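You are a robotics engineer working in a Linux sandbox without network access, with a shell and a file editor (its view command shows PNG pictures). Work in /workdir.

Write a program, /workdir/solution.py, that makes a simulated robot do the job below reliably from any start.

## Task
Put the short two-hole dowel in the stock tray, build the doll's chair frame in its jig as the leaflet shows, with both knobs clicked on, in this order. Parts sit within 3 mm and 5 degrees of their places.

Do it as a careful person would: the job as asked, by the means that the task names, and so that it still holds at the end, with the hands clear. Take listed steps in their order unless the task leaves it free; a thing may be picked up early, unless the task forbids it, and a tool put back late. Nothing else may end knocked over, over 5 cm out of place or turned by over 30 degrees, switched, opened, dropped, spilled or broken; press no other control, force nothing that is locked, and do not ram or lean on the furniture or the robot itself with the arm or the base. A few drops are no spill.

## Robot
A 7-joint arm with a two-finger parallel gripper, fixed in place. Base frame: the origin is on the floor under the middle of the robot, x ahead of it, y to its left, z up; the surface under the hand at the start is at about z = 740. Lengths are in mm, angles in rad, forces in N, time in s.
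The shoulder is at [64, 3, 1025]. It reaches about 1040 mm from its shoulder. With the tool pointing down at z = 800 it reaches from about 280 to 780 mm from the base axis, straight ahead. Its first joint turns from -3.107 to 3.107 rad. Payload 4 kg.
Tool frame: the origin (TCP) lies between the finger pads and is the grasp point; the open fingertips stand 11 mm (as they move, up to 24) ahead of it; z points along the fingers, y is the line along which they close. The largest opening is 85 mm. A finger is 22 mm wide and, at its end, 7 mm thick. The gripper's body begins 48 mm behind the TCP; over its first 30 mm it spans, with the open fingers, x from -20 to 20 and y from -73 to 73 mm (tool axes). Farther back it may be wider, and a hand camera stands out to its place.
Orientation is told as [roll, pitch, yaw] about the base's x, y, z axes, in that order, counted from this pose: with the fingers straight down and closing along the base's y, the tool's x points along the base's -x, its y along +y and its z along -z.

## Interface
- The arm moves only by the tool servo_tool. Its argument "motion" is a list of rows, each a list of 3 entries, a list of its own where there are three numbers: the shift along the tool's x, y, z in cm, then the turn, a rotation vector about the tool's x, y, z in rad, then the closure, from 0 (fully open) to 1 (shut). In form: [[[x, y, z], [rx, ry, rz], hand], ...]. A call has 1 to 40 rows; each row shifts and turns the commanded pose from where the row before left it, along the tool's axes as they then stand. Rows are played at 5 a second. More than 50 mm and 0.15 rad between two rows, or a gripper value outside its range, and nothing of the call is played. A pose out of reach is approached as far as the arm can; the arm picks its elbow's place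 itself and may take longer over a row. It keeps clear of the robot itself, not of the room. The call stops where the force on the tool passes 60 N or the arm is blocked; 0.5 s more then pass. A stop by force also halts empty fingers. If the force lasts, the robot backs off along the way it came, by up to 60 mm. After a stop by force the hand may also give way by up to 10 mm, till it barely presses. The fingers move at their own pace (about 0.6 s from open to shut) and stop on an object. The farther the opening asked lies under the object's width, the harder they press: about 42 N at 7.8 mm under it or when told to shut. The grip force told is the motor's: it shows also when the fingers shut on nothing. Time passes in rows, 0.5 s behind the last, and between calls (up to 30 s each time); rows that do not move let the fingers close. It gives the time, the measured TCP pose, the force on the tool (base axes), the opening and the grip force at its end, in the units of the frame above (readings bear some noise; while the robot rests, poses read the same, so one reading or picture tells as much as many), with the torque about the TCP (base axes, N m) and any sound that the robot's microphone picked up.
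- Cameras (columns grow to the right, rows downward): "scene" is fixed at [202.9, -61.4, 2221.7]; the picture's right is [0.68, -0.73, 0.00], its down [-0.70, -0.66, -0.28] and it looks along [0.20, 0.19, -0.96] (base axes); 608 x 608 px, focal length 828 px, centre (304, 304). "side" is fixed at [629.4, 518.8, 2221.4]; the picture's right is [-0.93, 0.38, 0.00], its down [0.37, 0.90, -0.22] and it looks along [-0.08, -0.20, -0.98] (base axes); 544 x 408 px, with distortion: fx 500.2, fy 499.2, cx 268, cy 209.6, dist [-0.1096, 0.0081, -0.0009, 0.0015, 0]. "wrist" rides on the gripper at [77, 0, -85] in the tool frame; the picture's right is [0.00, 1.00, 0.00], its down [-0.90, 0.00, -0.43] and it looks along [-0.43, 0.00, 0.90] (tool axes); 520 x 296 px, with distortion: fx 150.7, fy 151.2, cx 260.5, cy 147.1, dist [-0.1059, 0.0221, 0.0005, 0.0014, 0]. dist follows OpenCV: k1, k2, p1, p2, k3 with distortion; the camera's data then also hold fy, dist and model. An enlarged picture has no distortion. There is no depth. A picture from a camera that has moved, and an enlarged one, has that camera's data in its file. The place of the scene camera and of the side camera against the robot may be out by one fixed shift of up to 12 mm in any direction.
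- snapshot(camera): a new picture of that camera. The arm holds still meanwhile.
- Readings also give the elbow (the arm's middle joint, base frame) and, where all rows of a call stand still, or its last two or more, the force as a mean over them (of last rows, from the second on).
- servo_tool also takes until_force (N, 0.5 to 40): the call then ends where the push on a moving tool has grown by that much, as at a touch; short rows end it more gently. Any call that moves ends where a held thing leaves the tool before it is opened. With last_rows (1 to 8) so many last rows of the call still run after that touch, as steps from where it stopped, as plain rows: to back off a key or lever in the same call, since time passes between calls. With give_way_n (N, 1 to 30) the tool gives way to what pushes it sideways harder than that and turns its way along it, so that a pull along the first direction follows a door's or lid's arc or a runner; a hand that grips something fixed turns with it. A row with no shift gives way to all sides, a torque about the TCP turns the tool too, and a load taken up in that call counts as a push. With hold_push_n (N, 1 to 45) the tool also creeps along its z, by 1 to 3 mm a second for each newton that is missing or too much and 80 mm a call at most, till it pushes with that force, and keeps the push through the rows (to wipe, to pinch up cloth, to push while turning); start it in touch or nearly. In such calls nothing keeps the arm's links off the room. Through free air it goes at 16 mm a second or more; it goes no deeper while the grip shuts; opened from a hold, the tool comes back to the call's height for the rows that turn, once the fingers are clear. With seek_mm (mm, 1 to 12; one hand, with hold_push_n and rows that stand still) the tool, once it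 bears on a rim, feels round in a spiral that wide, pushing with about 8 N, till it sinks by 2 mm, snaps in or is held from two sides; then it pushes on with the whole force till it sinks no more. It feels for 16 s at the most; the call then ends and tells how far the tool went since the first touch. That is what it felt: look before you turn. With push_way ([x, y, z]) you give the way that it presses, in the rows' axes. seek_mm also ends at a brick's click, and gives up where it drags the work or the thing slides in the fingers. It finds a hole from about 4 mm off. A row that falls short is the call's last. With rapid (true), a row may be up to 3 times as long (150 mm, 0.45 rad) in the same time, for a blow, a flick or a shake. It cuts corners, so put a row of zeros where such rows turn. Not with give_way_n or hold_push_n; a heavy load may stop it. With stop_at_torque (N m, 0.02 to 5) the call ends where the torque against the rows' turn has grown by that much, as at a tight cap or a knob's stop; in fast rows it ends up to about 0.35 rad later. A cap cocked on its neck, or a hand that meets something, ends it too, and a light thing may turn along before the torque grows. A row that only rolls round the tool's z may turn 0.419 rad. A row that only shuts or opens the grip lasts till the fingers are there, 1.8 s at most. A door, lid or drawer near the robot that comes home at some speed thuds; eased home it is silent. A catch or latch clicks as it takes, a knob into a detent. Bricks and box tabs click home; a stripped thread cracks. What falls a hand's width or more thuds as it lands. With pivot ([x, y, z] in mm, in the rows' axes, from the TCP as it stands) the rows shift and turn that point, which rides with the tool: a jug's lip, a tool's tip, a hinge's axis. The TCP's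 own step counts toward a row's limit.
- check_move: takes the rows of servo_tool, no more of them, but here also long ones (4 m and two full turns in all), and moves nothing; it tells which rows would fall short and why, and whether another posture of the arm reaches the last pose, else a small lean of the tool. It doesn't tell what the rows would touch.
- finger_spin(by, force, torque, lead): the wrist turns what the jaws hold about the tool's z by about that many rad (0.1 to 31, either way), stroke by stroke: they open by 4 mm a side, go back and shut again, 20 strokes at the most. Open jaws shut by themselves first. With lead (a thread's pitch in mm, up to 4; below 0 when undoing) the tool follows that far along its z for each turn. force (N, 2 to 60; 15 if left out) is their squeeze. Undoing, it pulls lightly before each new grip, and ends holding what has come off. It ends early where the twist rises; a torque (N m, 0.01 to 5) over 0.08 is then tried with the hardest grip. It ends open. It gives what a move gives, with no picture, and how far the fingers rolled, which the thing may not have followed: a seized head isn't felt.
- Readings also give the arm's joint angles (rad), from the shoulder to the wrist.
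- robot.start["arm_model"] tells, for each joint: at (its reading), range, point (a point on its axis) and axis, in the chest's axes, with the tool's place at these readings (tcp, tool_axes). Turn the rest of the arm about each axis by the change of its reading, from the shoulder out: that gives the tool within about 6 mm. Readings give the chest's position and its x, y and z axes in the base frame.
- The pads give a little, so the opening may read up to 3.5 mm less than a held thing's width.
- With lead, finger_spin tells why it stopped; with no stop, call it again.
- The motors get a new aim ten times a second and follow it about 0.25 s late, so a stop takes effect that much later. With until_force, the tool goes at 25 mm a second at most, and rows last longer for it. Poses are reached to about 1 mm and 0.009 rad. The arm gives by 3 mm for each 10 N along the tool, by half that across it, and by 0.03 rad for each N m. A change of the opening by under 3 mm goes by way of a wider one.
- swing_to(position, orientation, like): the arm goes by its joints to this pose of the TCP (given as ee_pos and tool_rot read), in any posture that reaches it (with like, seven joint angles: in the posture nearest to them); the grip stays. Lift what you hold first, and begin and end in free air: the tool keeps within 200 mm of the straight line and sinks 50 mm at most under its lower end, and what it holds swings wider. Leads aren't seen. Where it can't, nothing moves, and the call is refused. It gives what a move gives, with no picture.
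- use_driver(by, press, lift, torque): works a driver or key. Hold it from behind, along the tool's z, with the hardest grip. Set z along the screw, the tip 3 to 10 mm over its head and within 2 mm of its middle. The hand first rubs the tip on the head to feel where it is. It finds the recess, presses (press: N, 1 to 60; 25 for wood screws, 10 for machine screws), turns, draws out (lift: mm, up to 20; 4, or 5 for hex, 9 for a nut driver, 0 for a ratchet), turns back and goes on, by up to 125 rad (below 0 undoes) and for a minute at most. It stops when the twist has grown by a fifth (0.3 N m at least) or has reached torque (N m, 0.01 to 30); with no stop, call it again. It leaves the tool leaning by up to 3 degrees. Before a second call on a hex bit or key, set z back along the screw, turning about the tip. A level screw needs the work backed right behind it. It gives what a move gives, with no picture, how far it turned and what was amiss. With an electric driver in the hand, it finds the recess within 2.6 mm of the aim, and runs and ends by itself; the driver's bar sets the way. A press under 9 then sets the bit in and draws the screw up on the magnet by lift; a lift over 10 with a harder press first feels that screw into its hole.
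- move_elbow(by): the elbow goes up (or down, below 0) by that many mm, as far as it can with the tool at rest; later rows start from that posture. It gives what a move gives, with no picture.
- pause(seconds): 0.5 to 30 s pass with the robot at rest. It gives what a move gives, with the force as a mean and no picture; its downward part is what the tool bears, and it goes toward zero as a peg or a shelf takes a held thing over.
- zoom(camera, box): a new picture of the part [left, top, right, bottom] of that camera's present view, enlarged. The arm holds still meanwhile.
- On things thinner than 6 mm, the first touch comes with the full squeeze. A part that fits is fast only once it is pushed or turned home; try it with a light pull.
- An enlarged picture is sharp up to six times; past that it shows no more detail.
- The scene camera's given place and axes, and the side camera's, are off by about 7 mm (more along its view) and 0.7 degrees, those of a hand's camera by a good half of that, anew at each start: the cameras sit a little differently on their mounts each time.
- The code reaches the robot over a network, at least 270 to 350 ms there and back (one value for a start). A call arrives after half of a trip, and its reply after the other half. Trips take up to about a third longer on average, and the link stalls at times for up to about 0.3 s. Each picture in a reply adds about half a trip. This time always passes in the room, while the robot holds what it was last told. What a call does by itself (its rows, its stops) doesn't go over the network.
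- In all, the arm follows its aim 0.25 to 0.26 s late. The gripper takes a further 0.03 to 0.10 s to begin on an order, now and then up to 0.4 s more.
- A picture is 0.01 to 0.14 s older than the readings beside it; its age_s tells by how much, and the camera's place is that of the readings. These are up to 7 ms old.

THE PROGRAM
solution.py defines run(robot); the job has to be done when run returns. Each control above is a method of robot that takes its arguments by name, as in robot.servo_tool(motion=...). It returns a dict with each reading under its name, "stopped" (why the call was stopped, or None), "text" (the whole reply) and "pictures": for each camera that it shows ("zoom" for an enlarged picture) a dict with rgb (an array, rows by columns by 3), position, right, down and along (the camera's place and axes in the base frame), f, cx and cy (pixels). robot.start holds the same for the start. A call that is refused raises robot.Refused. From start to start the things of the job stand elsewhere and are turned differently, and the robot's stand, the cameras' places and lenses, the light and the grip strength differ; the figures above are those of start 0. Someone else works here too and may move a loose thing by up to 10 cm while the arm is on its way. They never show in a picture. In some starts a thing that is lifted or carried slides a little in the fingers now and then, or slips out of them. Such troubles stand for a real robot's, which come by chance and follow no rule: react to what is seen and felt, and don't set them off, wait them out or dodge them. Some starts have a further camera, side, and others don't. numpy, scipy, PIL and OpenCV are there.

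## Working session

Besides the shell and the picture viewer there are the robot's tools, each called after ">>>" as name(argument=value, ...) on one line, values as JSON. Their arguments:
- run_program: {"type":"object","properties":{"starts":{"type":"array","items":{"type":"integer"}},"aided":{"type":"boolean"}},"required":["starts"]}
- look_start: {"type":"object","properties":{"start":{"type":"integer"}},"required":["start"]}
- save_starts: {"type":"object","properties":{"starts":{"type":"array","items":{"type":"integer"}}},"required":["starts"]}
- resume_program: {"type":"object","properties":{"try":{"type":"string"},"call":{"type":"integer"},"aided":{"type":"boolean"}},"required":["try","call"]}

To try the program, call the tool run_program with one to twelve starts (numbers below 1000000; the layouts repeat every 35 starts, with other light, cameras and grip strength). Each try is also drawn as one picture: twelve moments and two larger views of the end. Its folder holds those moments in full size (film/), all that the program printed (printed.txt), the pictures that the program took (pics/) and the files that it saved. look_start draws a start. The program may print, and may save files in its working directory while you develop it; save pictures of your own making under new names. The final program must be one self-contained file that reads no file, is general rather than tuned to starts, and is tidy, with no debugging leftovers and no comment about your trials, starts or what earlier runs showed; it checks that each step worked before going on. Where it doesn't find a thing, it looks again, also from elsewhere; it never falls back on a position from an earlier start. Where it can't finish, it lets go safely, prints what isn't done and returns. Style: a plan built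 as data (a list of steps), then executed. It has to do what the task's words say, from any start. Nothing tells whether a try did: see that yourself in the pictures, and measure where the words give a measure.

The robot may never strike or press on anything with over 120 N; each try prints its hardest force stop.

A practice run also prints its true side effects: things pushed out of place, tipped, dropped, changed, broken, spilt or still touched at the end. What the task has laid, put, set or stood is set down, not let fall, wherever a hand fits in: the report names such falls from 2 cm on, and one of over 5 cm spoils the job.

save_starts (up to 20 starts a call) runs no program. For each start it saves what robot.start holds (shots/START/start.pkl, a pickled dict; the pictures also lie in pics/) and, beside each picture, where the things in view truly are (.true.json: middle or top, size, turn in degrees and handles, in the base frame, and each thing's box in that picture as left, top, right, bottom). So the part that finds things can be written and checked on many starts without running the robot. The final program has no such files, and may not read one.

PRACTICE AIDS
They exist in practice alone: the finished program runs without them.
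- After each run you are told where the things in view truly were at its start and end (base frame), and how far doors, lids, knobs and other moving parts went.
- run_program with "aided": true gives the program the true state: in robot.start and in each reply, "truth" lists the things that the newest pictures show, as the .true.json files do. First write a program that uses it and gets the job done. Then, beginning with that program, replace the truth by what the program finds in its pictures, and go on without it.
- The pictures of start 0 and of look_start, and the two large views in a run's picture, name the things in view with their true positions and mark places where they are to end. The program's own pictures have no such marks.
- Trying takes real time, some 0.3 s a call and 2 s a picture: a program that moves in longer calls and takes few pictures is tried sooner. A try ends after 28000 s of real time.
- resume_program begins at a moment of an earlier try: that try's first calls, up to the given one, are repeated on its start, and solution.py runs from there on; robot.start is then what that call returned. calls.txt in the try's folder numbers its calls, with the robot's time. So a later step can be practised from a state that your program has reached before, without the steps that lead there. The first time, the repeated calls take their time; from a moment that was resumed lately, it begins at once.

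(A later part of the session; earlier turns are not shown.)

```bash
cd /workdir && cat src/60_bench.py src/70_plan.py
```

```text
# ---------------------------------------------------------------- knowing the bench

WHOLE_PICTURE = (0.0, 0.0, 1.0, 1.0)
PAST_THE_FINGERS = (0.2, 0.0, 0.8, 0.58)
SIGHT = unit([-0.1, 0.0, 1.0])  # in tool axes: the middle of what the camera sees past the fingers
BARS = (BAR, RAIL, DOWEL)
STOCK = ((TRAY, 1), (BAR, 3), (ROD, 2), (RACK, 1), (ORANGE_BEAD, 2), (GREEN_BEAD, 2), (SLEEVE, 2), (KNOB, 2))


class Eye:
    """The hand camera."""

    def __init__(self, robot, arm):
        self.robot, self.arm = robot, arm
        self.lens = robot.start["pictures"]["wrist"]
        self.size = np.array(self.lens["rgb"].shape[1::-1], float)
        axes = frame_on(self.lens["along"], self.lens["right"])
        self.mount = arm.pose.inverse() @ Pose(self.lens["position"], axes)

    def shoot(self, box):
        picture = self.robot.zoom(camera="wrist", box=(np.tile(self.size, 2) * box).tolist())["pictures"]["zoom"]
        return View(picture, self.arm.pose, self.arm.opening, self.mount)

    def close_up(self, points, margin):
        """A picture that takes in the points with a margin in mm round them."""
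        local = (self.arm.pose @ self.mount).local(np.reshape(points, (-1, 3)))
        local[:, 2] = np.maximum(local[:, 2], NEAREST)
        local = (local[:, None] + corners((-margin, -margin, 0), (margin, margin, 0))).reshape(-1, 3)
        flat = local[:, :2] / local[:, 2:]
        square = np.minimum(np.sum(flat ** 2, 1, keepdims=True), 3)
        k1, k2 = self.lens["dist"][:2]
        pixels = flat * (1 + k1 * square + k2 * square ** 2) * self.lens["f"] + (self.lens["cx"], self.lens["cy"])
        low, high = (pixels / self.size).clip(0, 1).min(0), (pixels / self.size).clip(0, 1).max(0)
        half = max((high - low).max() / 2, 1 / 12)
        middle = ((low + high) / 2).clip(half, 1 - half)
        return self.shoot(np.clip([*(middle - half), *(middle + half)], 0, 1))

    def aimed_at(self, target, distance, R):
        return Pose(target - R @ (distance * SIGHT + self.mount.p), R)

    def calibrate(self, sightings):
        """Finds the camera's true place on the hand, and the jig's, from where each view shows the jig."""
        jig = standing(azimuth_of(sightings[0][1].R[:, 0])).shifted(sightings[0][1].p)
        found = [(view, edges(view, JIG, pose, 0.7, view.hidden)) for view, pose in sightings]

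        def guess(x):
            return self.mount @ Pose(x[:3], turn(x[3:6])), Pose(jig.p + x[6:9], turn(x[9] * UP) @ jig.R)

        def misses(x):
            mount, pose = guess(x)
            result = []
            for view, (points, normals, targets, distinct, _) in found:
                view.camera = view.tool @ mount
                result.append(distinct * np.sum(normals * (targets - view.project(pose.place(points))), 1))
            return np.concatenate(result + [x[:6] / (8, 8, 8, 0.015, 0.015, 0.015)])

        rough = least_squares(misses, np.zeros(10), x_scale="jac").x
        self.mount, pose = guess(least_squares(misses, rough, loss="soft_l1", f_scale=0.3, x_scale="jac").x)
        return pose


@dataclass
class Way:
    """A pose that the arm can take, the posture for it and what it costs."""
    pose: Pose
    posture: np.ndarray
    cost: float


class Bench:
    """The table and what is on it, and the arm's way round it."""

    def __init__(self, robot):
        self.arm = Arm(robot)
        self.eye = Eye(robot, self.arm)
        self.scene = robot.start["pictures"]["scene"]
        self.table = self.jig = None
        self.things = []
        self.load = None  # the thing in the fingers, with its pose in tool axes
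        self.headroom = TABLE_Z + 200  # what has not been seen is taken to reach this high

    def loose(self, *shapes):
        return [thing for thing in self.things if thing.shape in shapes and not thing.fixed]

    def solids(self, *ignored):
        return (self.table.walls() if self.table else []) + [
            solid for thing in self.things if thing not in ignored for solid in thing.solids()]

    def travel(self, ways):
        """Goes by the cheapest of the ways that has a clear route, and returns it."""
        skin = np.vstack([hand_skin(self.arm.opening)] + ([self.load.skin()] if self.load else []))
        solids = self.solids() + [half_space(self.headroom * UP, UP)]
        if self.arm.room(self.arm.q[None], skin, solids)[0] < 10:
            self.arm.edge_away(skin, solids)
        ways = sorted(ways, key=lambda way: way.cost + EFFORT * self.arm.effort(way.posture))
        for way in islice((way for way in ways if self.arm.room(way.posture[None], skin, solids)[0] > 10), 40):
            route = self.arm.route(way.posture, skin, solids)
            if route and self.arm.swing(route, way.pose):
                return way
        raise Trouble("there is no clear way to go")

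    def go_to_one_of(self, poses, costs):
        p, R = np.array([[pose.p] for pose in poses]), np.array([[pose.R] for pose in poses])
        self.travel([Way(poses[index], q[0], costs[index] + cost) for index, q, cost in self.arm.postures(p, R)])
        self.arm.rest()

    def look_from(self, target, distance, slant=0.0, azimuth=None):
        """Brings the camera to look at the target, about as far and as tilted as asked."""
        poses, costs = [], []
        for heading, tilt, stretch in product(np.arange(-180, 180, 15) * DEG, np.arange(-15, 61, 15) * DEG,
                                              (1, 1.25, 1.6)):
            poses.append(self.eye.aimed_at(target, distance * stretch, hand_frame(heading, tilt)))
            astray = 0 if azimuth is None else angle_between(level(heading), level(azimuth))
            costs.append(5 * abs(tilt - slant) + 4 * (stretch - 1) + 1.5 * astray)
        self.go_to_one_of(poses, costs)

    def look_at_frame(self, slant):
        """Brings the camera over the jig, with the jig lying across the picture."""
        across, middle = azimuth_of(self.jig.pose.R[:, 1]), self.jig.pose.place(2 * ROD_HALF * UP)
        choices = list(product((0, np.pi), (0, -25 * DEG, 25 * DEG), (0, 15 * DEG)))
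        self.go_to_one_of([self.eye.aimed_at(middle, 195, hand_frame(across + half_turn + swerve, slant + tilt))
                           for half_turn, swerve, tilt in choices],
                          [1.4 * abs(swerve) + 1.2 * tilt for _, swerve, tilt in choices])

    def coloured(self, view):
        hulls = [thing.pose.place(hull) for thing in self.things for hull in thing.shape.hulls]
        view.learn_colours(self.table.grid(0, 6), view.hidden | view.cover(hulls, 2.0))
        return view

    def masks(self, views, thing=None):
        """What the hand and the things above this thing hide in each view; without one, all that is known."""
        others = [other for other in self.things if other is not thing and other.shape not in (JIG, TRAY)]
        hulls = [other.pose.place(hull) for other in others for hull in other.shape.hulls]
        hulls = [hull for hull in hulls if thing is None or hull[:, 2].max() > thing.pose.p[2] + 5]
        carried = [self.load.pose.place(hull) for hull in self.load.shape.hulls] if self.load else []
        return [view.hidden | view.cover(hulls + [view.tool.place(hull) for hull in carried], 1.0) for view in views]

    def survey(self):
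        """Finds everything on the table, and calibrates the camera on the way."""
        views = self.find_bearings() + self.jig_views() + self.table_views()
        self.calibrate(views)
        leaflet = self.loose(LEAFLET)[0]
        leaflet.pose = find_leaflet(views, self.table) or leaflet.pose
        self.take_stock(views, self.table)
        self.headroom = self.table.pose.p[2] + 55

    def find_bearings(self):
        """Finds table, leaflet and jig from high above the place that the scene camera is aimed at."""
        eye, along = self.scene["position"], self.scene["along"]
        near = eye + along * (TABLE_Z - eye[2]) / along[2]
        base = self.arm.kin.shoulder
        outward = azimuth_of(near - base)
        for reach, sideways in ((460, 0), (400, 0.2), (500, -0.2)):
            views = []
            place = base + reach * level(outward + sideways) + (TABLE_Z + 340 - base[2]) * UP
            for tilt in (0.55, 0.2):
                self.go_to_one_of([Pose(place, hand_frame(outward, tilt))], [0])
                view = self.eye.shoot(WHOLE_PICTURE)
                view.learn_colours(Table(Pose(near, np.eye(3)), np.array([220, 220])).grid(0, 10), view.hidden)
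                views.append(view)
            table = find_table(views, near, base)
            leaflet = find_leaflet(views, table)
            self.things = [Thing(LEAFLET, leaflet)] if leaflet else []
            jig = locate(views, self.masks(views), table, table, JIG)
            if jig and leaflet and table.half.min() > 300:
                self.table, self.jig = table, Thing(JIG, jig, fixed=True)
                self.things.append(self.jig)
                self.headroom = TABLE_Z + 80
                return views
        raise Trouble("table, leaflet and jig were not found")

    def jig_views(self):
        """Pictures of the jig from above and from two sides."""
        outward = azimuth_of(self.jig.pose.p - self.arm.kin.shoulder)
        views = []
        for heading, slant, distance in ((0, 0, 200), (-70, 45, 250), (70, 45, 250)):
            self.look_from(self.jig.pose.place(JIG_HEIGHT * UP), distance, slant * DEG, outward + heading * DEG)
            views.append(self.coloured(self.eye.close_up(self.jig.pose.place(JIG.hulls[0]), 15)))
        return views

    def table_views(self):
        """Pictures that cover the table."""
        views = []
        for x, y in ((-0.62, 0.25), (-0.62, -0.55), (0, -0.55), (0, 0.05), (0.62, 0.2), (0.62, -0.55)):
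            self.look_from(self.table.pose.place((*(self.table.half * (x, y)), 0)), 380)
            views.append(self.coloured(self.eye.shoot(PAST_THE_FINGERS)))
        return views

    def views_round(self, place, distance, azimuth=None):
        """Pictures of a place from above and from either side of the azimuth."""
        azimuth = azimuth_of(place - self.arm.kin.shoulder) if azimuth is None else azimuth
        views = []
        for slant, side in ((0, None), (30, 1), (30, -1)):
            self.look_from(place, distance, slant * DEG, side and azimuth + side * np.pi / 2)
            views.append(self.coloured(self.eye.shoot(PAST_THE_FINGERS)))
        return views

    def calibrate(self, views):
        """Calibrates the camera on all the views that show the jig well."""
        sightings = [(view, self.sight_jig(view)) for view in views]
        sightings = [(view, found.pose) for view, found in sightings if found.support > 0.7 and found.count > 80]
        if len(sightings) < 4:
            raise Trouble("the jig is not clear enough in the pictures to calibrate the camera on")
        self.jig.pose = self.eye.calibrate(sightings)
        self.table.pose.p[2] = self.jig.pose.p[2]
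        for view in views:
            view.mount_camera(self.eye.mount)

    def sight_jig(self, view):
        stances = [standing(azimuth_of(self.jig.pose.R[:, 0]) + change * DEG) for change in range(-4, 5, 2)]
        found = search([view], [view.hidden], self.table.around(self.jig.pose.p, 170), JIG, stances, [24], 1)
        spread = np.array([10, 10, 10, 0.02, 0.02, 0.03])
        return max((fit([view], JIG, pose, spread, reach) for pose in [self.jig.pose] + [p for _, p in found]
                    for reach in (4, 8)), key=lambda option: option.support * option.count)

    def missing(self):
        """The shapes of the things that should be on the table, but whose place is not known."""
        known = [thing.shape for thing in self.things + [self.load] if thing]
        known = [BAR if shape in BARS else shape for shape in known]
        return [shape for shape, count in STOCK for _ in range(count - known.count(shape))]

    def take_stock(self, views, area):
        """Adds the missing things that the views show in the area."""
        for shape in self.missing():
            pose = locate(views, self.masks(views), self.table, area, shape)
            if pose:
                thing = Thing(shape, pose)
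                if shape is BAR:
                    thing.shape, thing.pose = find_holes(views, self.masks(views, thing), pose)
                self.things.append(thing)

    def tell_bars_apart(self):
        for bar in self.loose(BAR):
            views = self.views_round(bar.pose.p, 260, azimuth_of(bar.pose.axis))
            hidden = self.masks(views, bar)
            bar.shape, bar.pose = find_holes(views, hidden, refit(views, hidden, BAR, bar.pose, 9).pose)

    def search_for(self, shape, place=None):
        """Looks for missing things of this shape, first round the place, then all over the table."""
        shape = BAR if shape in BARS else shape
        if place is not None and shape in self.missing():
            area = self.table.around(place, 260)
            self.take_stock(self.views_round(area.pose.p, 330), area)
        if shape in self.missing():
            self.take_stock(self.table_views(), self.table)

    def find_again(self, things):
        """Forgets where these things were and looks for them."""
        self.things = [thing for thing in self.things if thing not in things]
        for thing in things:
            self.search_for(thing.shape, thing.pose.p)

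    def gone_from_view(self, but):
        """The loose things, but for one, that a picture from here shows to have left their places."""
        view = self.coloured(self.eye.shoot(WHOLE_PICTURE))
        gone = []
        for thing in self.loose(TRAY, *BARS, ROD, ORANGE_BEAD, GREEN_BEAD, SLEEVE, KNOB):
            share, seen = colour_share([view], self.masks([view], thing), thing.shape, thing.pose)
            near = length(thing.pose.p - view.camera.p) < 400
            if near and seen > max(2 * thing.shape.radius * thing.shape.half, 250) and share < 0.25:
                gone.append(thing)
        return [thing for thing in gone if thing is not but]

    def measure(self, thing, reach=4.0):
        """Fits a thing to a close picture from here."""
        view = self.eye.close_up(thing.pose.place(np.vstack(thing.shape.hulls)), 12)
        views = [self.coloured(view) if thing.shape is TRAY else view]
        return refit(views, self.masks(views, thing), thing.shape, thing.pose, reach, rise=0.3)

    def seen_in_place(self, thing, least_support, tolerance=5.0):
        """The thing's pose measured anew, if a close picture shows it where it should be."""
        seen = self.measure(thing)
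        return seen.pose if seen.support > least_support and length(seen.pose.p - thing.pose.p) < tolerance else None

    def confirm(self, thing):
        """Makes sure from here that the thing and its neighbours are where they were."""
        gone = self.gone_from_view(but=thing)
        pose = self.seen_in_place(thing, 0.5 if thing.shape is TRAY else 0.8)
        if not pose:
            gone.insert(0, thing)
        if gone:
            self.find_again(gone)
            raise Trouble("the %s was not where it had been" % gone[0].shape.name)
        thing.pose = pose

# ---------------------------------------------------------------- choosing grips

FINGER_GAP = 3.5  # between each open finger and the thing
LEAST_ROOM = 2.4
RAIL_PLAY = 0.025
LEEWAY = -0.025  # the play that a plan may lose on the way
LEAST_ABOVE_TABLE = 1.7
PICK_RISE = 80.0
SLIDE_IN = 22.0  # the last stretch to a grip, along the pads


@dataclass
class Grip:
    pose: Pose  # the thing's, in tool axes
    cost: float


@dataclass
class Hold(Way):
    """A way to have a gripped thing at a pose; the way's own pose is straight above that."""
    grip: Grip = None
    tool: Pose = None
    thing: Thing = None


def open_for(shape):
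    return 2 * (shape.radius + FINGER_GAP)


def grip_pose(lean, roll, along, x, z):
    """A thing whose axis leans from the wrist towards the camera, and crosses the pads at (x, z)."""
    R = turn([0, np.pi - lean, 0]) @ turn(roll * UP)
    return Pose(np.array([x, 0, z]) - along * R[:, 2], R)


def grips_for(shape, purpose):
    """The grips worth trying, best first, to "fit" a thing in, to "move" it or to "drag" it."""
    final = purpose == "fit"
    if shape in BARS:
        leans, best_lean = (45, 60, 72, 82, 90, 98, 108, 120, 135), 90
        places = (75, -75, 100, -100, 115, -115, 128, -128) if purpose == "drag" else (
            0, -6, 6, -13, 13, -22, 22, -34, 34)
    elif shape is ROD:
        leans, best_lean, places = (55, 65, 75, 85, -65, -75), 70, (-10, -30, 10, 30, 75)
    elif shape is KNOB:
        leans, best_lean, places = (0, 15, 30, 45, 60, 75, -15, -30), 20, (0, 3)
    else:
        leans, best_lean = (0, 15, 30, 42, 53, 60, 70, -40, -50), 45
        places = (8, 22, -8) if shape is SLEEVE else (0,)
    rolls = (0, -8, 8, -16, 16, -21, 21, -26, 26, -34, 34) if shape is RAIL and final else (0,)
    shallow = shape in BARS and not final  # a far bar may be only within reach of the fingertips
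    pad_points = list(product((0,) if shape.half > 30 else (0, -4.5, 4.5),
                              (9, 14, 17.5, 19.5, 22) + (20.7, 22.8, 24.3) * shallow))
    grips = []
    for lean, roll, along, (x, z) in product(np.array(leans) * DEG, np.array(rolls) * DEG, places, pad_points):
        pose = grip_pose(lean, roll, along, x, z)
        beyond = fingertip(2 * shape.radius) - z
        margin = min(beyond, 11 - abs(x))
        if shape.half > 30:
            margin = beyond * abs(np.sin(lean)) + (7 if shallow else 5) * abs(np.cos(lean))
        if margin < (2.9 if shallow else 4) or (shape is RAIL and final and not shows_a_hole(pose)):
            continue
        cost = abs(lean - best_lean * DEG) + abs(roll) + abs(along - places[0]) / 60 + 5 / margin
        grips.append(Grip(pose, cost))
    return sorted(grips, key=lambda grip: grip.cost)


def shows_a_hole(pose):
    """Whether the camera sees an inner hole of a rail that has this pose in tool axes."""
    x, _, z = pose.place((RAIL_RADIUS, 0, SOCKET_X))
    return -45 * DEG < np.arctan2(x - 77, z + 85) < 13 * DEG


def likenesses(shape, pose, by_holes):
    """The poses in which a thing looks the same, or does so but for its holes."""
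    ends = [pose] if shape in (ROD, KNOB) else [pose, pose @ END_FOR_END]
    if by_holes:
        return [end @ standing(roll) for end in ends for roll in (0, np.pi)]
    ends = [Pose(end.p, frame_on(end.axis, UP if abs(end.axis[2]) < 0.9 else None)) for end in ends]
    return [end @ standing(roll) for end in ends for roll in np.arange(0, 360, 4 if shape is RAIL else 10) * DEG]


def aligned(pose, goal, by_holes=False):
    """The likeness of the goal that a thing at this pose reaches by the least turn."""
    if by_holes:
        return min(likenesses(RAIL, goal, True), key=lambda other: length(rotvec_of(pose.R.T @ other.R)))
    return Pose(goal.p, frame_on(goal.axis * np.sign(goal.axis @ pose.axis), pose.R[:, 0]))


class Planner:
    """Finds grips with which a thing can be both picked up and put where it is wanted."""

    def __init__(self, bench):
        self.bench, self.arm = bench, bench.arm

    def holds(self, thing, grips, poses, rise, costs=None, play=0.0):
        """All clear ways, by straight descent, to have the thing in one of the grips at one of the poses.

        play is an angle by which the hand must be free to swing there; below 0 it eases the margins.
        """
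        R = np.einsum("vij,gkj->gvik", [pose.R for pose in poses], [grip.pose.R for grip in grips])
        p = np.array([pose.p for pose in poses]) - np.einsum("gvij,gj->gvi", R, [grip.pose.p for grip in grips])
        skin, solids = hand_skin(open_for(thing.shape)), self.bench.solids(thing)
        skin[:, 3] += play * length(skin[:, :3])
        g, v = np.nonzero((R[..., 2, 2] < -0.03) & (np.abs(R[..., 2, 1]) < 0.6))
        p, R = p[g, v], R[g, v]
        lowest = p[:, 2] + (R[:, 2] @ skin[:, :3].T - skin[:, 3]).min(1) - self.bench.table.pose.p[2]
        room = np.where(lowest > (0 if thing.shape in BARS else LEAST_ABOVE_TABLE), np.inf, 0.0)
        room[length(p + R @ self.arm.kin.wrist_in_tool - self.arm.kin.shoulder) > self.arm.kin.reach] = 0
        for shift in (0 * UP, SLIDE_IN * way_out(R), rise / 2 * UP, rise * UP):
            keep = room > LEAST_ROOM
            room[keep] = np.minimum(room[keep], clearance((p + shift)[keep], R[keep], skin, solids))
        g, v, p, R, room, lowest = (values[room > LEAST_ROOM] for values in (g, v, p, R, room, lowest))
        if not len(g):
            return []
        heights = np.array([rise, rise / 2, 0])[:, None] * UP
        found = self.arm.postures(p[:, None] + heights, np.repeat(R[:, None], 3, axis=1))
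        if not found:
            return []
        arm_room = self.arm.forearm_room(np.array([q[-1] for _, q, _ in found]), solids)
        extra = 8 / room + 1.2 * np.abs(R[:, 2, 1]) + (LEAST_ABOVE_TABLE - lowest).clip(0)
        extra += 0 if costs is None else np.array(costs)[v]
        return [Hold(Pose(p[i] + rise * UP, R[i]), q[0], cost + extra[i], grips[g[i]], Pose(p[i], R[i]), thing)
                for (i, q, cost), free in zip(found, arm_room) if free > 15]

    def picks(self, thing, purpose, targets, rise, costs=None):
        """The ways to pick the thing up for one of the targets, with the cost of the whole move."""
        grips, by_holes = grips_for(thing.shape, purpose), thing.shape is RAIL and purpose == "fit"
        poses = likenesses(thing.shape, thing.pose, by_holes)
        askew = [4 * np.arccos(min(abs(pose.R[:, 0] @ thing.pose.R[:, 0]), 1)) * (thing.shape is RAIL) for pose in poses]
        batch = max(3000 // max(len(poses), len(targets)), 8)
        found = []
        for first in range(0, len(grips), batch):
            if found and min(pick.cost for pick in found) < grips[first].cost + 2.5:
                break
            picks = self.holds(thing, grips[first:first + batch], poses, PICK_RISE, askew)
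            usable = list({id(pick.grip): pick.grip for pick in picks}.values())
            puts = self.holds(thing, usable, targets, rise, costs, RAIL_PLAY * by_holes) if usable else []
            for grip in usable:
                ends = [put for put in puts if put.grip is grip]
                postures, prices = np.array([put.posture for put in ends]), [put.cost for put in ends]
                for pick in (pick for pick in picks if ends and pick.grip is grip):
                    pick.cost += grip.cost + np.min(prices + EFFORT * self.arm.effort(postures, pick.posture))
                    found.append(pick)
        return found

    def drag(self, bar):
        """A shift along the table that brings a hemmed-in bar's middle into the clear, and the grips for it."""
        solids, along = self.bench.solids(bar), np.linspace(0, 1, 12)[:, None]
        shifts = Table(Pose(np.zeros(3), self.bench.table.pose.R), np.array([160, 160])).grid(0, 8).reshape(-1, 3)

        def rooms(points):
            return np.array([solid.distance(points).min(-1) for solid in solids]) - RAIL_RADIUS

        axis = bar.pose.place(np.linspace(-RAIL_HALF, RAIL_HALF, 21)[:, None] * UP)
        passing = rooms(axis + (shifts[:, None] * along)[:, :, None])
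        safe = (passing.min(2) >= np.minimum(passing[..., 0] - 0.5, 5)).all(0)
        safe &= self.bench.table.carries(bar.pose.p + shifts, 50)
        gain = np.minimum(rooms(axis[8:13] + shifts[:, None]).min(0), 28) - length(shifts) / 25
        picks = self.holds(bar, grips_for(bar.shape, "drag"), likenesses(bar.shape, bar.pose, False), PICK_RISE)
        picks = sorted(picks, key=lambda pick: pick.cost + pick.grip.cost)[:40]
        skin = hand_skin(open_for(bar.shape))
        for shift in shifts[safe][np.argsort(-gain[safe])][:20]:
            paths = [(pick.tool.p + shift * along, np.tile(pick.tool.R, (len(along), 1, 1))) for pick in picks]
            clear = [pick for pick, (p, R) in zip(picks, paths) if clearance(p, R, skin, solids).min() > LEAST_ROOM]
            if clear:
                return shift, clear
        return None, []

    def free_places(self, thing):
        """Poses for a thing on a clear and handy part of the table, and what each one costs."""
        table, shape = self.bench.table, thing.shape
        spots = Table(table.pose, table.half - 60).grid(0, 35).reshape(-1, 3)
        solids = self.bench.solids(thing)
        outward = azimuth_of(self.bench.jig.pose.p - self.arm.kin.shoulder)
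        stances = [(lying(outward + change * DEG, shape.radius), 0) for change in range(0, 180, 30)]
        if shape is ROD:
            stances = [(lying(outward + change * DEG, 9), 0) for change in range(0, 360, 60)]
        elif shape.half < 100:
            stances = [(standing(0, shape.half), 0)] + [(stance, 4) for stance, _ in stances[::3]]
        places = []
        for stance, penalty in stances:
            along = np.linspace(-shape.half, shape.half, 9)[:, None] * stance.axis
            points = spots[:, None] + stance.p + along
            room = np.min([solid.distance(points).min(1) for solid in solids], axis=0) - shape.radius
            cost = (penalty + 60 / room.clip(1, 70) + np.abs(length(spots - self.arm.kin.shoulder) - 600) / 150
                    + length(spots - thing.pose.p) / 600)
            cost[~table.carries(points, 30).all(1) | (room < 14)] = np.inf
            places += [(stance.shifted(spots[i]), cost[i]) for i in np.argsort(cost)[:2] if np.isfinite(cost[i])]
        places = [(pose, cost + 4 * np.arccos(min(abs(pose.R[2, 0]), 1)) * (shape is RAIL))
                  for place, cost in places for pose in likenesses(shape, place, False)]
        if not places:
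            raise Trouble("there is no free place on the table")
        return zip(*places)
```

```bash
cd /workdir && cat src/80_job.py
```

```text
# ---------------------------------------------------------------- the job

@dataclass(frozen=True)
class Step:
    text: str
    shape: Shape
    how: str  # "lay" in the tray, "stand" in a socket, "thread" on the rods or "click" on a tip
    side: int  # -1 or 1 for one of the rods, 0 for both or neither
    foot: float  # how high above the table the part's underside comes to rest

    @property
    def depth(self):
        """How far the part sinks from where it first meets the tray, socket or rod."""
        return {"lay": TRAY_HEIGHT, "stand": JIG_HEIGHT}.get(self.how, TIP_HEIGHT) - self.foot

    @property
    def rise(self):
        """How high above its seat the part is brought in."""
        return {"lay": PICK_RISE, "stand": ROD_HALF + 45}.get(self.how, self.depth + 28)


def both(text, shape, how, foot):
    return [Step(text % which, shape, how, side, foot) for which, side in (("first", -1), ("second", 1))]


STACK = SOCKET_FLOOR + np.cumsum([ROD_FOOT, 25, 22, 68, 22])
TIP_HEIGHT = SOCKET_FLOOR + 2 * ROD_HALF

PLAN = [
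    Step("put the two-hole dowel in the stock tray", DOWEL, "lay", 0, TRAY_FLOOR),
    *both("stand the %s rod in the jig", ROD, "stand", SOCKET_FLOOR),
    Step("thread the lower rail on by its inner holes", RAIL, "thread", 0, STACK[0]),
    *both("thread the %s orange bead on", ORANGE_BEAD, "thread", STACK[1]),
    *both("thread the %s sleeve on", SLEEVE, "thread", STACK[2]),
    *both("thread the %s green bead on", GREEN_BEAD, "thread", STACK[3]),
    Step("thread the upper rail on by its inner holes", RAIL, "thread", 0, STACK[4]),
    *both("click the %s knob on", KNOB, "click", TIP_HEIGHT - KNOB_BORE),
]

SQUEEZE = 9.0  # how far under a thing's width the opening is asked
ATTEMPTS = 10
STROKES = 6
PROBES = [(0, 0), (0, 0), (0, 1), (0, -1), (1, 0), (-1, 0)]  # where to try a mouth, in the jig's axes


class Builder:
    """Carries out the steps."""

    def __init__(self, robot):
        self.bench = Bench(robot)
        self.arm, self.eye = self.bench.arm, self.bench.eye
        self.planner = Planner(self.bench)
        self.tips = {}  # where the tips of the standing rods were last seen
        self.taken_from = None  # where the load was picked up
        self.awkward = None  # a load that has given trouble before
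        self.engaged = False  # whether the load is in its socket or on its rod
        self.delivered = False  # whether the step's part has been let go at its seat

    # ---- where things go

    def tray(self):
        self.bench.search_for(TRAY)
        if not self.bench.loose(TRAY):
            raise Trouble("the tray was not found")
        return self.bench.loose(TRAY)[0]

    def seat(self, step):
        base = self.tray() if step.how == "lay" else self.bench.jig
        if step.shape in BARS:
            return base.pose @ lying(0, step.foot + RAIL_RADIUS)
        return base.pose @ standing(0, step.foot + step.shape.half).shifted([step.side * SOCKET_X, 0, 0])

    def seats(self, step):
        return likenesses(step.shape, self.seat(step), step.shape is RAIL)

    def entry(self, step):
        """The part's pose where it first meets the tray, socket or rod."""
        pose = self.seat(step).shifted(step.depth * UP)
        if step.how in ("lay", "stand"):
            return pose
        if step.side:
            return Pose(np.append(self.tips[step.side][:2], pose.p[2]), pose.R)
        middle, span = (self.tips[1] + self.tips[-1]) / 2, self.tips[1] - self.tips[-1]
        return lying(azimuth_of(span), 0).shifted(np.append(middle[:2], pose.p[2]))

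    # ---- picking up

    def fetch(self, step):
        """Picks up a part for the step, or else moves one to a better place."""
        bench = self.bench
        if step.shape in BARS:
            bench.search_for(BAR)
            bench.tell_bars_apart()
        elif not bench.loose(step.shape):
            bench.search_for(step.shape)
        parts = bench.loose(step.shape)
        if not parts:
            bench.find_again(bench.loose(BAR))
            raise Trouble("no %s was found" % step.shape.name)
        picks = [pick for part in parts for pick in self.planner.picks(part, "fit", self.seats(step), step.rise)]
        if picks:
            return self.pick_up(picks, step.shape is RAIL)
        if not any(self.relocate(part) for part in parts):
            bench.find_again(parts)
            raise Trouble("the %s cannot be gripped where it lies" % step.shape.name)
        raise Trouble("the %s had to be moved first" % step.shape.name)

    def relocate(self, part):
        """Carries a part to a better place, or drags a bar there by its end; tells whether it could."""
        places, costs = self.planner.free_places(part)
        picks = self.planner.picks(part, "move", places, PICK_RISE, costs)
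        if picks:
            self.pick_up(picks)
            self.set_aside()
        elif part.shape in BARS:
            shift, picks = self.planner.drag(part)
            if picks:
                self.take_hold(picks)
                self.arm.feel(self.arm.aim.shifted(shift + 0.5 * UP), force=6, step=3)
                self.leave_on_table()
        return bool(picks)

    def pick_up(self, picks, by_holes=False):
        pick = self.take_hold(picks, by_holes)
        mouths = [pick.thing.pose.place(curve.mean(0)) for curve, _, _ in pick.thing.shape.marks]
        for rack in self.bench.loose(RACK):
            if mouths and rack.distance(np.array(mouths)).min() < 5:
                self.work_loose(rack)
        self.arm.move(self.arm.aim.shifted(20 * UP), pick.pose, step=12)
        self.check_load()

    def take_hold(self, picks, by_holes=False):
        """Grips a thing in one of these ways, and returns that way."""
        bench, arm = self.bench, self.arm
        arm.grip(open_for(picks[0].thing.shape))
        pick = bench.travel(picks)
        thing = pick.thing
        arm.rest()
        bench.confirm(thing)
        pose = aligned(pick.tool @ pick.grip.pose, thing.pose, by_holes)
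        if not self.planner.holds(thing, [pick.grip], [pose], PICK_RISE, play=LEEWAY):
            raise Trouble("seen from close by, the %s needs another grip" % thing.shape.name)
        tool = pose @ pick.grip.pose.inverse()
        arm.move(tool.shifted(45 * UP))
        out = way_out(tool.R)
        if not arm.feel(tool.shifted(SLIDE_IN * out), tool.shifted(6 * out), force=5, step=4):
            arm.feel(tool, force=4, step=1.2)
        if length(arm.pose.p - tool.p) > 2.6 or not bench.seen_in_place(thing, 0.5):
            arm.move(arm.aim.shifted(SLIDE_IN * out), pick.pose)
            bench.find_again([thing] + bench.gone_from_view(but=thing))
            raise Trouble("the %s did not come between the fingers" % thing.shape.name)
        arm.grip(2 * thing.shape.radius - SQUEEZE)
        held = arm.pose.inverse() @ (thing.pose if thing.shape is RAIL else pose)
        bench.things.remove(thing)
        self.taken_from = thing.pose.p
        bench.load = Thing(BAR if thing.shape is DOWEL else thing.shape, held.shifted([0, -held.p[1], 0]))
        self.check_load()
        return pick

    def work_loose(self, rack):
        """Lifts the load a little. If the rack has caught in one of its holes, rolls it off stroke by stroke."""
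        bench, arm, load = self.bench, self.arm, self.bench.load
        tool, pose = arm.aim, arm.pose @ load.pose
        axis = pose.axis * np.sign(np.cross(pose.axis, UP) @ (rack.pose.p - pose.p))
        points = bench.table.around(pose.p, 200).grid(RACK_TOP, 2).reshape(-1, 3)
        points = points[rack.distance(points) < 4]
        for stroke in range(STROKES):
            before = self.eye.shoot(WHOLE_PICTURE)
            arm.move(arm.aim.shifted(14 * UP), step=3)
            if not rides_along(before, self.eye.shoot(WHOLE_PICTURE), points, bench.masks([before], rack)[0]):
                return
            arm.move(arm.aim.shifted(-14 * UP), step=3)
            arm.grip(open_for(load.shape))
            back, forth = (tool.swung(pose.p, side * 20 * DEG * axis) for side in (-1, 1))
            arm.feel(back.shifted(5.5 * stroke * np.cross(axis, UP)), force=6, step=4)
            arm.grip(0)
            arm.feel(forth.shifted(5.5 * (stroke + 1) * np.cross(axis, UP)), force=10, step=1)
            self.check_load()
        self.leave_on_table()
        raise Trouble("the %s is caught on the rack" % load.shape.name)

    def holding(self):
        return self.bench.load and -4.5 < self.arm.opening - 2 * self.bench.load.shape.radius < 2.5

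    def check_load(self):
        if not self.holding():
            raise Trouble("the %s is not in the fingers" % self.bench.load.shape.name)

    def measure_load(self):
        """Finds how the part sits in the fingers, from pictures of what tells most about it."""
        self.check_load()
        load, tool = self.bench.load, self.arm.pose
        pose = tool @ load.pose
        views = [self.eye.close_up(pose.place(np.vstack(load.shape.hulls)), 8)]
        spots = {ROD: (-ROD_HALF + 13,), RAIL: (SOCKET_X, -SOCKET_X)}.get(load.shape, ())
        views += [self.eye.close_up(pose.place(z * UP), 24) for z in spots]
        found = fit_held(views, load.shape, pose)
        if found.support < 0.5:
            raise Trouble("the %s cannot be made out in the fingers" % load.shape.name)
        load.pose = tool.inverse() @ found.pose

    # ---- putting down

    def carry_to(self, poses, rise, costs=None):
        """Brings the load straight above one of the poses, and returns that one."""
        load = self.bench.load
        raised = [pose.shifted(3 * UP) for pose in poses]
        hold = self.bench.travel(self.planner.holds(load, [Grip(load.pose, 0)], raised, rise - 3, costs, LEEWAY))
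        self.arm.rest()
        self.check_load()
        return (hold.tool @ load.pose).shifted(-3 * UP)

    def tool_for(self, pose, by_holes=False):
        """The tool's pose that brings the load to this pose."""
        load = self.bench.load
        return aligned(self.arm.pose @ load.pose, pose, by_holes) @ load.pose.inverse()

    def let_go(self, rise):
        """Opens the fingers and draws them up."""
        self.arm.grip(open_for(self.bench.load.shape))
        self.bench.load, self.engaged = None, False
        tool = self.arm.aim
        clear = tool.shifted(SLIDE_IN * way_out(tool.R))
        self.arm.move(clear, Pose(np.append(clear.p[:2], tool.p[2] + rise), tool.R), step=15)

    def leave_on_table(self):
        """Lets go of the load, and looks where it has come to rest."""
        thing = Thing(self.bench.load.shape, self.arm.pose @ self.bench.load.pose)
        self.let_go(PICK_RISE)
        self.bench.find_again([thing])

    def set_aside(self):
        """Sets the load down on a clear part of the table."""
        places, costs = self.planner.free_places(self.bench.load)
        tool = self.tool_for(self.carry_to(places, PICK_RISE, costs))
        if not self.arm.feel(tool.shifted(6 * UP), force=4, step=4):
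            self.arm.feel(tool.shifted(-15 * UP), force=3, step=1)
        self.leave_on_table()

    def fit_in(self, step):
        """Brings the load to its seat and lets go of it there."""
        self.carry_to(self.seats(step), step.rise)
        if step.how == "lay":
            self.bench.confirm(self.tray())
        if not any(self.enter(step, probe) for probe in PROBES):
            self.arm.move(self.tool_for(self.seat(step), step.shape is RAIL).shifted(step.rise * UP))
            self.awkward = self.bench.load
            raise Trouble("the %s did not go in" % step.shape.name)
        if step.how == "click":
            self.press_home(step)
        else:
            self.sink(step)
        self.delivered = True
        self.let_go(step.rise)

    def enter(self, step, probe):
        """Measures the load beside its way in, and feels it past the mouth; tells whether it went."""
        arm, jig, by_holes = self.arm, self.bench.jig.pose, step.shape is RAIL
        above = self.tool_for(self.entry(step), by_holes).shifted(18 * UP)
        towards_robot = jig.R[:, 1] * np.sign(jig.local(arm.kin.shoulder)[1])
        arm.move(above, above.shifted(30 * towards_robot * (step.how in ("thread", "click"))))
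        self.measure_load()
        offset = jig.R @ (*probe, 0) * (1.6 if step.how == "stand" else 2.6)
        tool = self.tool_for(self.entry(step), by_holes).shifted(offset)
        arm.move(tool.shifted(14 * UP), tool.shifted(5 * UP))
        weight = arm.force[2]
        blocked = arm.feel(tool.shifted(-7 * UP), force=7, step=1.5) and arm.pose.p[2] > tool.p[2] - 5
        if step.shape in BARS and not blocked:  # a bar that rests on one end swings at a very light push
            arm.rest(5)
            blocked = arm.force[2] > weight + 1.3
        self.engaged = not blocked
        self.check_load()
        if blocked:
            arm.move(tool.shifted(10 * UP), step=5)
        else:
            self.bench.load.pose = self.bench.load.pose.shifted(-offset @ tool.R)
        return not blocked

    def sink(self, step):
        """Lowers the load to its seat. Where it binds, it is rocked until it has righted itself."""
        arm, load = self.arm, self.bench.load
        tool = self.tool_for(self.seat(step), step.shape is RAIL)
        for force in (5, 5, 6, 8, 10, 12):
            bound = (arm.feel(tool.shifted(6 * UP), force=force, step=4)
                     or arm.feel(tool.shifted(-10 * UP), force=force, step=1.2))
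            self.check_load()
            if not bound or arm.pose.p[2] < tool.p[2] + (4 if force < 6 else 14):
                return
            pose = arm.pose @ load.pose
            if step.shape is RAIL:
                arm.rock(pose.p, pose.axis, 4.5 * DEG)
            arm.rock(pose.p, arm.pose.R[:, 1], 2.5 * DEG)
        raise Trouble("the %s binds" % step.shape.name)

    def press_home(self, step):
        """Presses a knob down until it snaps."""
        arm = self.arm
        tool = self.tool_for(self.seat(step))
        arm.sounds.clear()
        for force in (7, 12, 18):
            arm.feel(tool.shifted(-force * UP), force=force, step=1)
            if any("snap" in sound or "click" in sound for sound in arm.sounds):
                return
            self.check_load()
        raise Trouble("the knob did not click")

    # ---- checking

    def inspect(self, step):
        """Looks whether the step's part is in its seat, from a second side if the first leaves doubt."""
        bench = self.bench
        part = Thing(BAR if step.how == "lay" else step.shape, self.seat(step), fixed=True)
        bench.things.append(part)
        for slant in (40, 25) if step.how == "click" else (0, 35):
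            if step.how == "lay":
                bench.look_from(part.pose.p, 260, slant * DEG, azimuth_of(part.pose.axis) + np.pi / 2)
            else:
                bench.look_at_frame(slant * DEG)
            pose = bench.seen_in_place(part, 0.55, 15 if step.how == "lay" else 5)
            if pose:
                return pose
        bench.things.remove(part)
        return None

    def see_tips(self, step, part):
        """Measures where the rods' tips are, now that the step's part stands at this pose."""
        if step.how in ("lay", "click"):
            return
        jig = self.bench.jig.pose
        for side in {step.side, *self.tips} - {0}:
            if step.foot == STACK[-1]:  # the upper rail leaves too little of them to see, but holds them
                self.tips[side] = part.p + side * SOCKET_X * part.axis * np.sign(part.axis @ jig.R[:, 0])
                continue
            foot = jig @ standing(0, SOCKET_FLOOR).shifted([side * SOCKET_X, 0, 0])
            view = self.eye.close_up(foot.place(ROD_TIP.hulls[0]), 10)
            found = fit([view], ROD_TIP, foot, np.array([0.2, 0.2, 0.2, 0.02, 0.02, 0]), 5)
            self.tips[side] = (found.pose if found.support > 0.6 else foot).place(2 * ROD_HALF * UP)

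    # ---- one step from start to end

    def carry_out(self, step):
        for _ in range(ATTEMPTS):
            try:
                return self.attempt(step)
            except Trouble as why:
                print("%s: %s" % (step.text, why))
        raise Trouble("all attempts to %s failed" % step.text)

    def attempt(self, step):
        if self.bench.load:
            self.recover(step)
        if not self.delivered:
            if not self.bench.load:
                self.fetch(step)
            self.fit_in(step)
        seen = self.inspect(step)
        self.delivered = False
        if not seen:
            self.look_for_lost(step, self.seat(step).p)
            raise Trouble("the %s was not in its place" % step.shape.name)
        self.see_tips(step, seen)

    def recover(self, step):
        """Frees the hand of a load that is lost or stuck, or that has been tried twice in this grip."""
        load = self.bench.load
        if self.engaged or not self.holding():
            place, seat = self.arm.pose.place(load.pose.p), self.seat(step).p
            self.delivered = length((place - seat)[:2]) < 15
            self.let_go(max(30, (seat[2] + step.rise if self.delivered else TABLE_Z + 100) - place[2]))
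            if not self.delivered:
                self.look_for_lost(step, place)
        elif load is self.awkward:
            self.set_aside()
            self.look_for_lost(step, self.taken_from)
        self.awkward = load

    def look_for_lost(self, step, place):
        """Looks for a part that went astray between its pick and the place, and for the tray it was bound for."""
        self.bench.search_for(step.shape, (place + self.taken_from) / 2)
        if step.how == "lay":
            self.bench.find_again(self.bench.loose(TRAY))

    def stand_down(self):
        """Sets down whatever is still in the fingers."""
        try:
            if self.holding():
                self.set_aside()
        except Trouble:
            if self.holding():
                self.arm.feel(self.arm.aim.shifted((TABLE_Z - self.arm.aim.p[2]) * UP), force=4, step=3)
                self.let_go(PICK_RISE)


def run(robot):
    builder, remaining = Builder(robot), list(PLAN)
    try:
        builder.bench.survey()
        while remaining:
            builder.carry_out(remaining[0])
            remaining.pop(0)
    except Trouble as why:
        print("Stopped: %s. Not done: %s." % (why, "; ".join(step.text for step in remaining)))
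        builder.stand_down()
```

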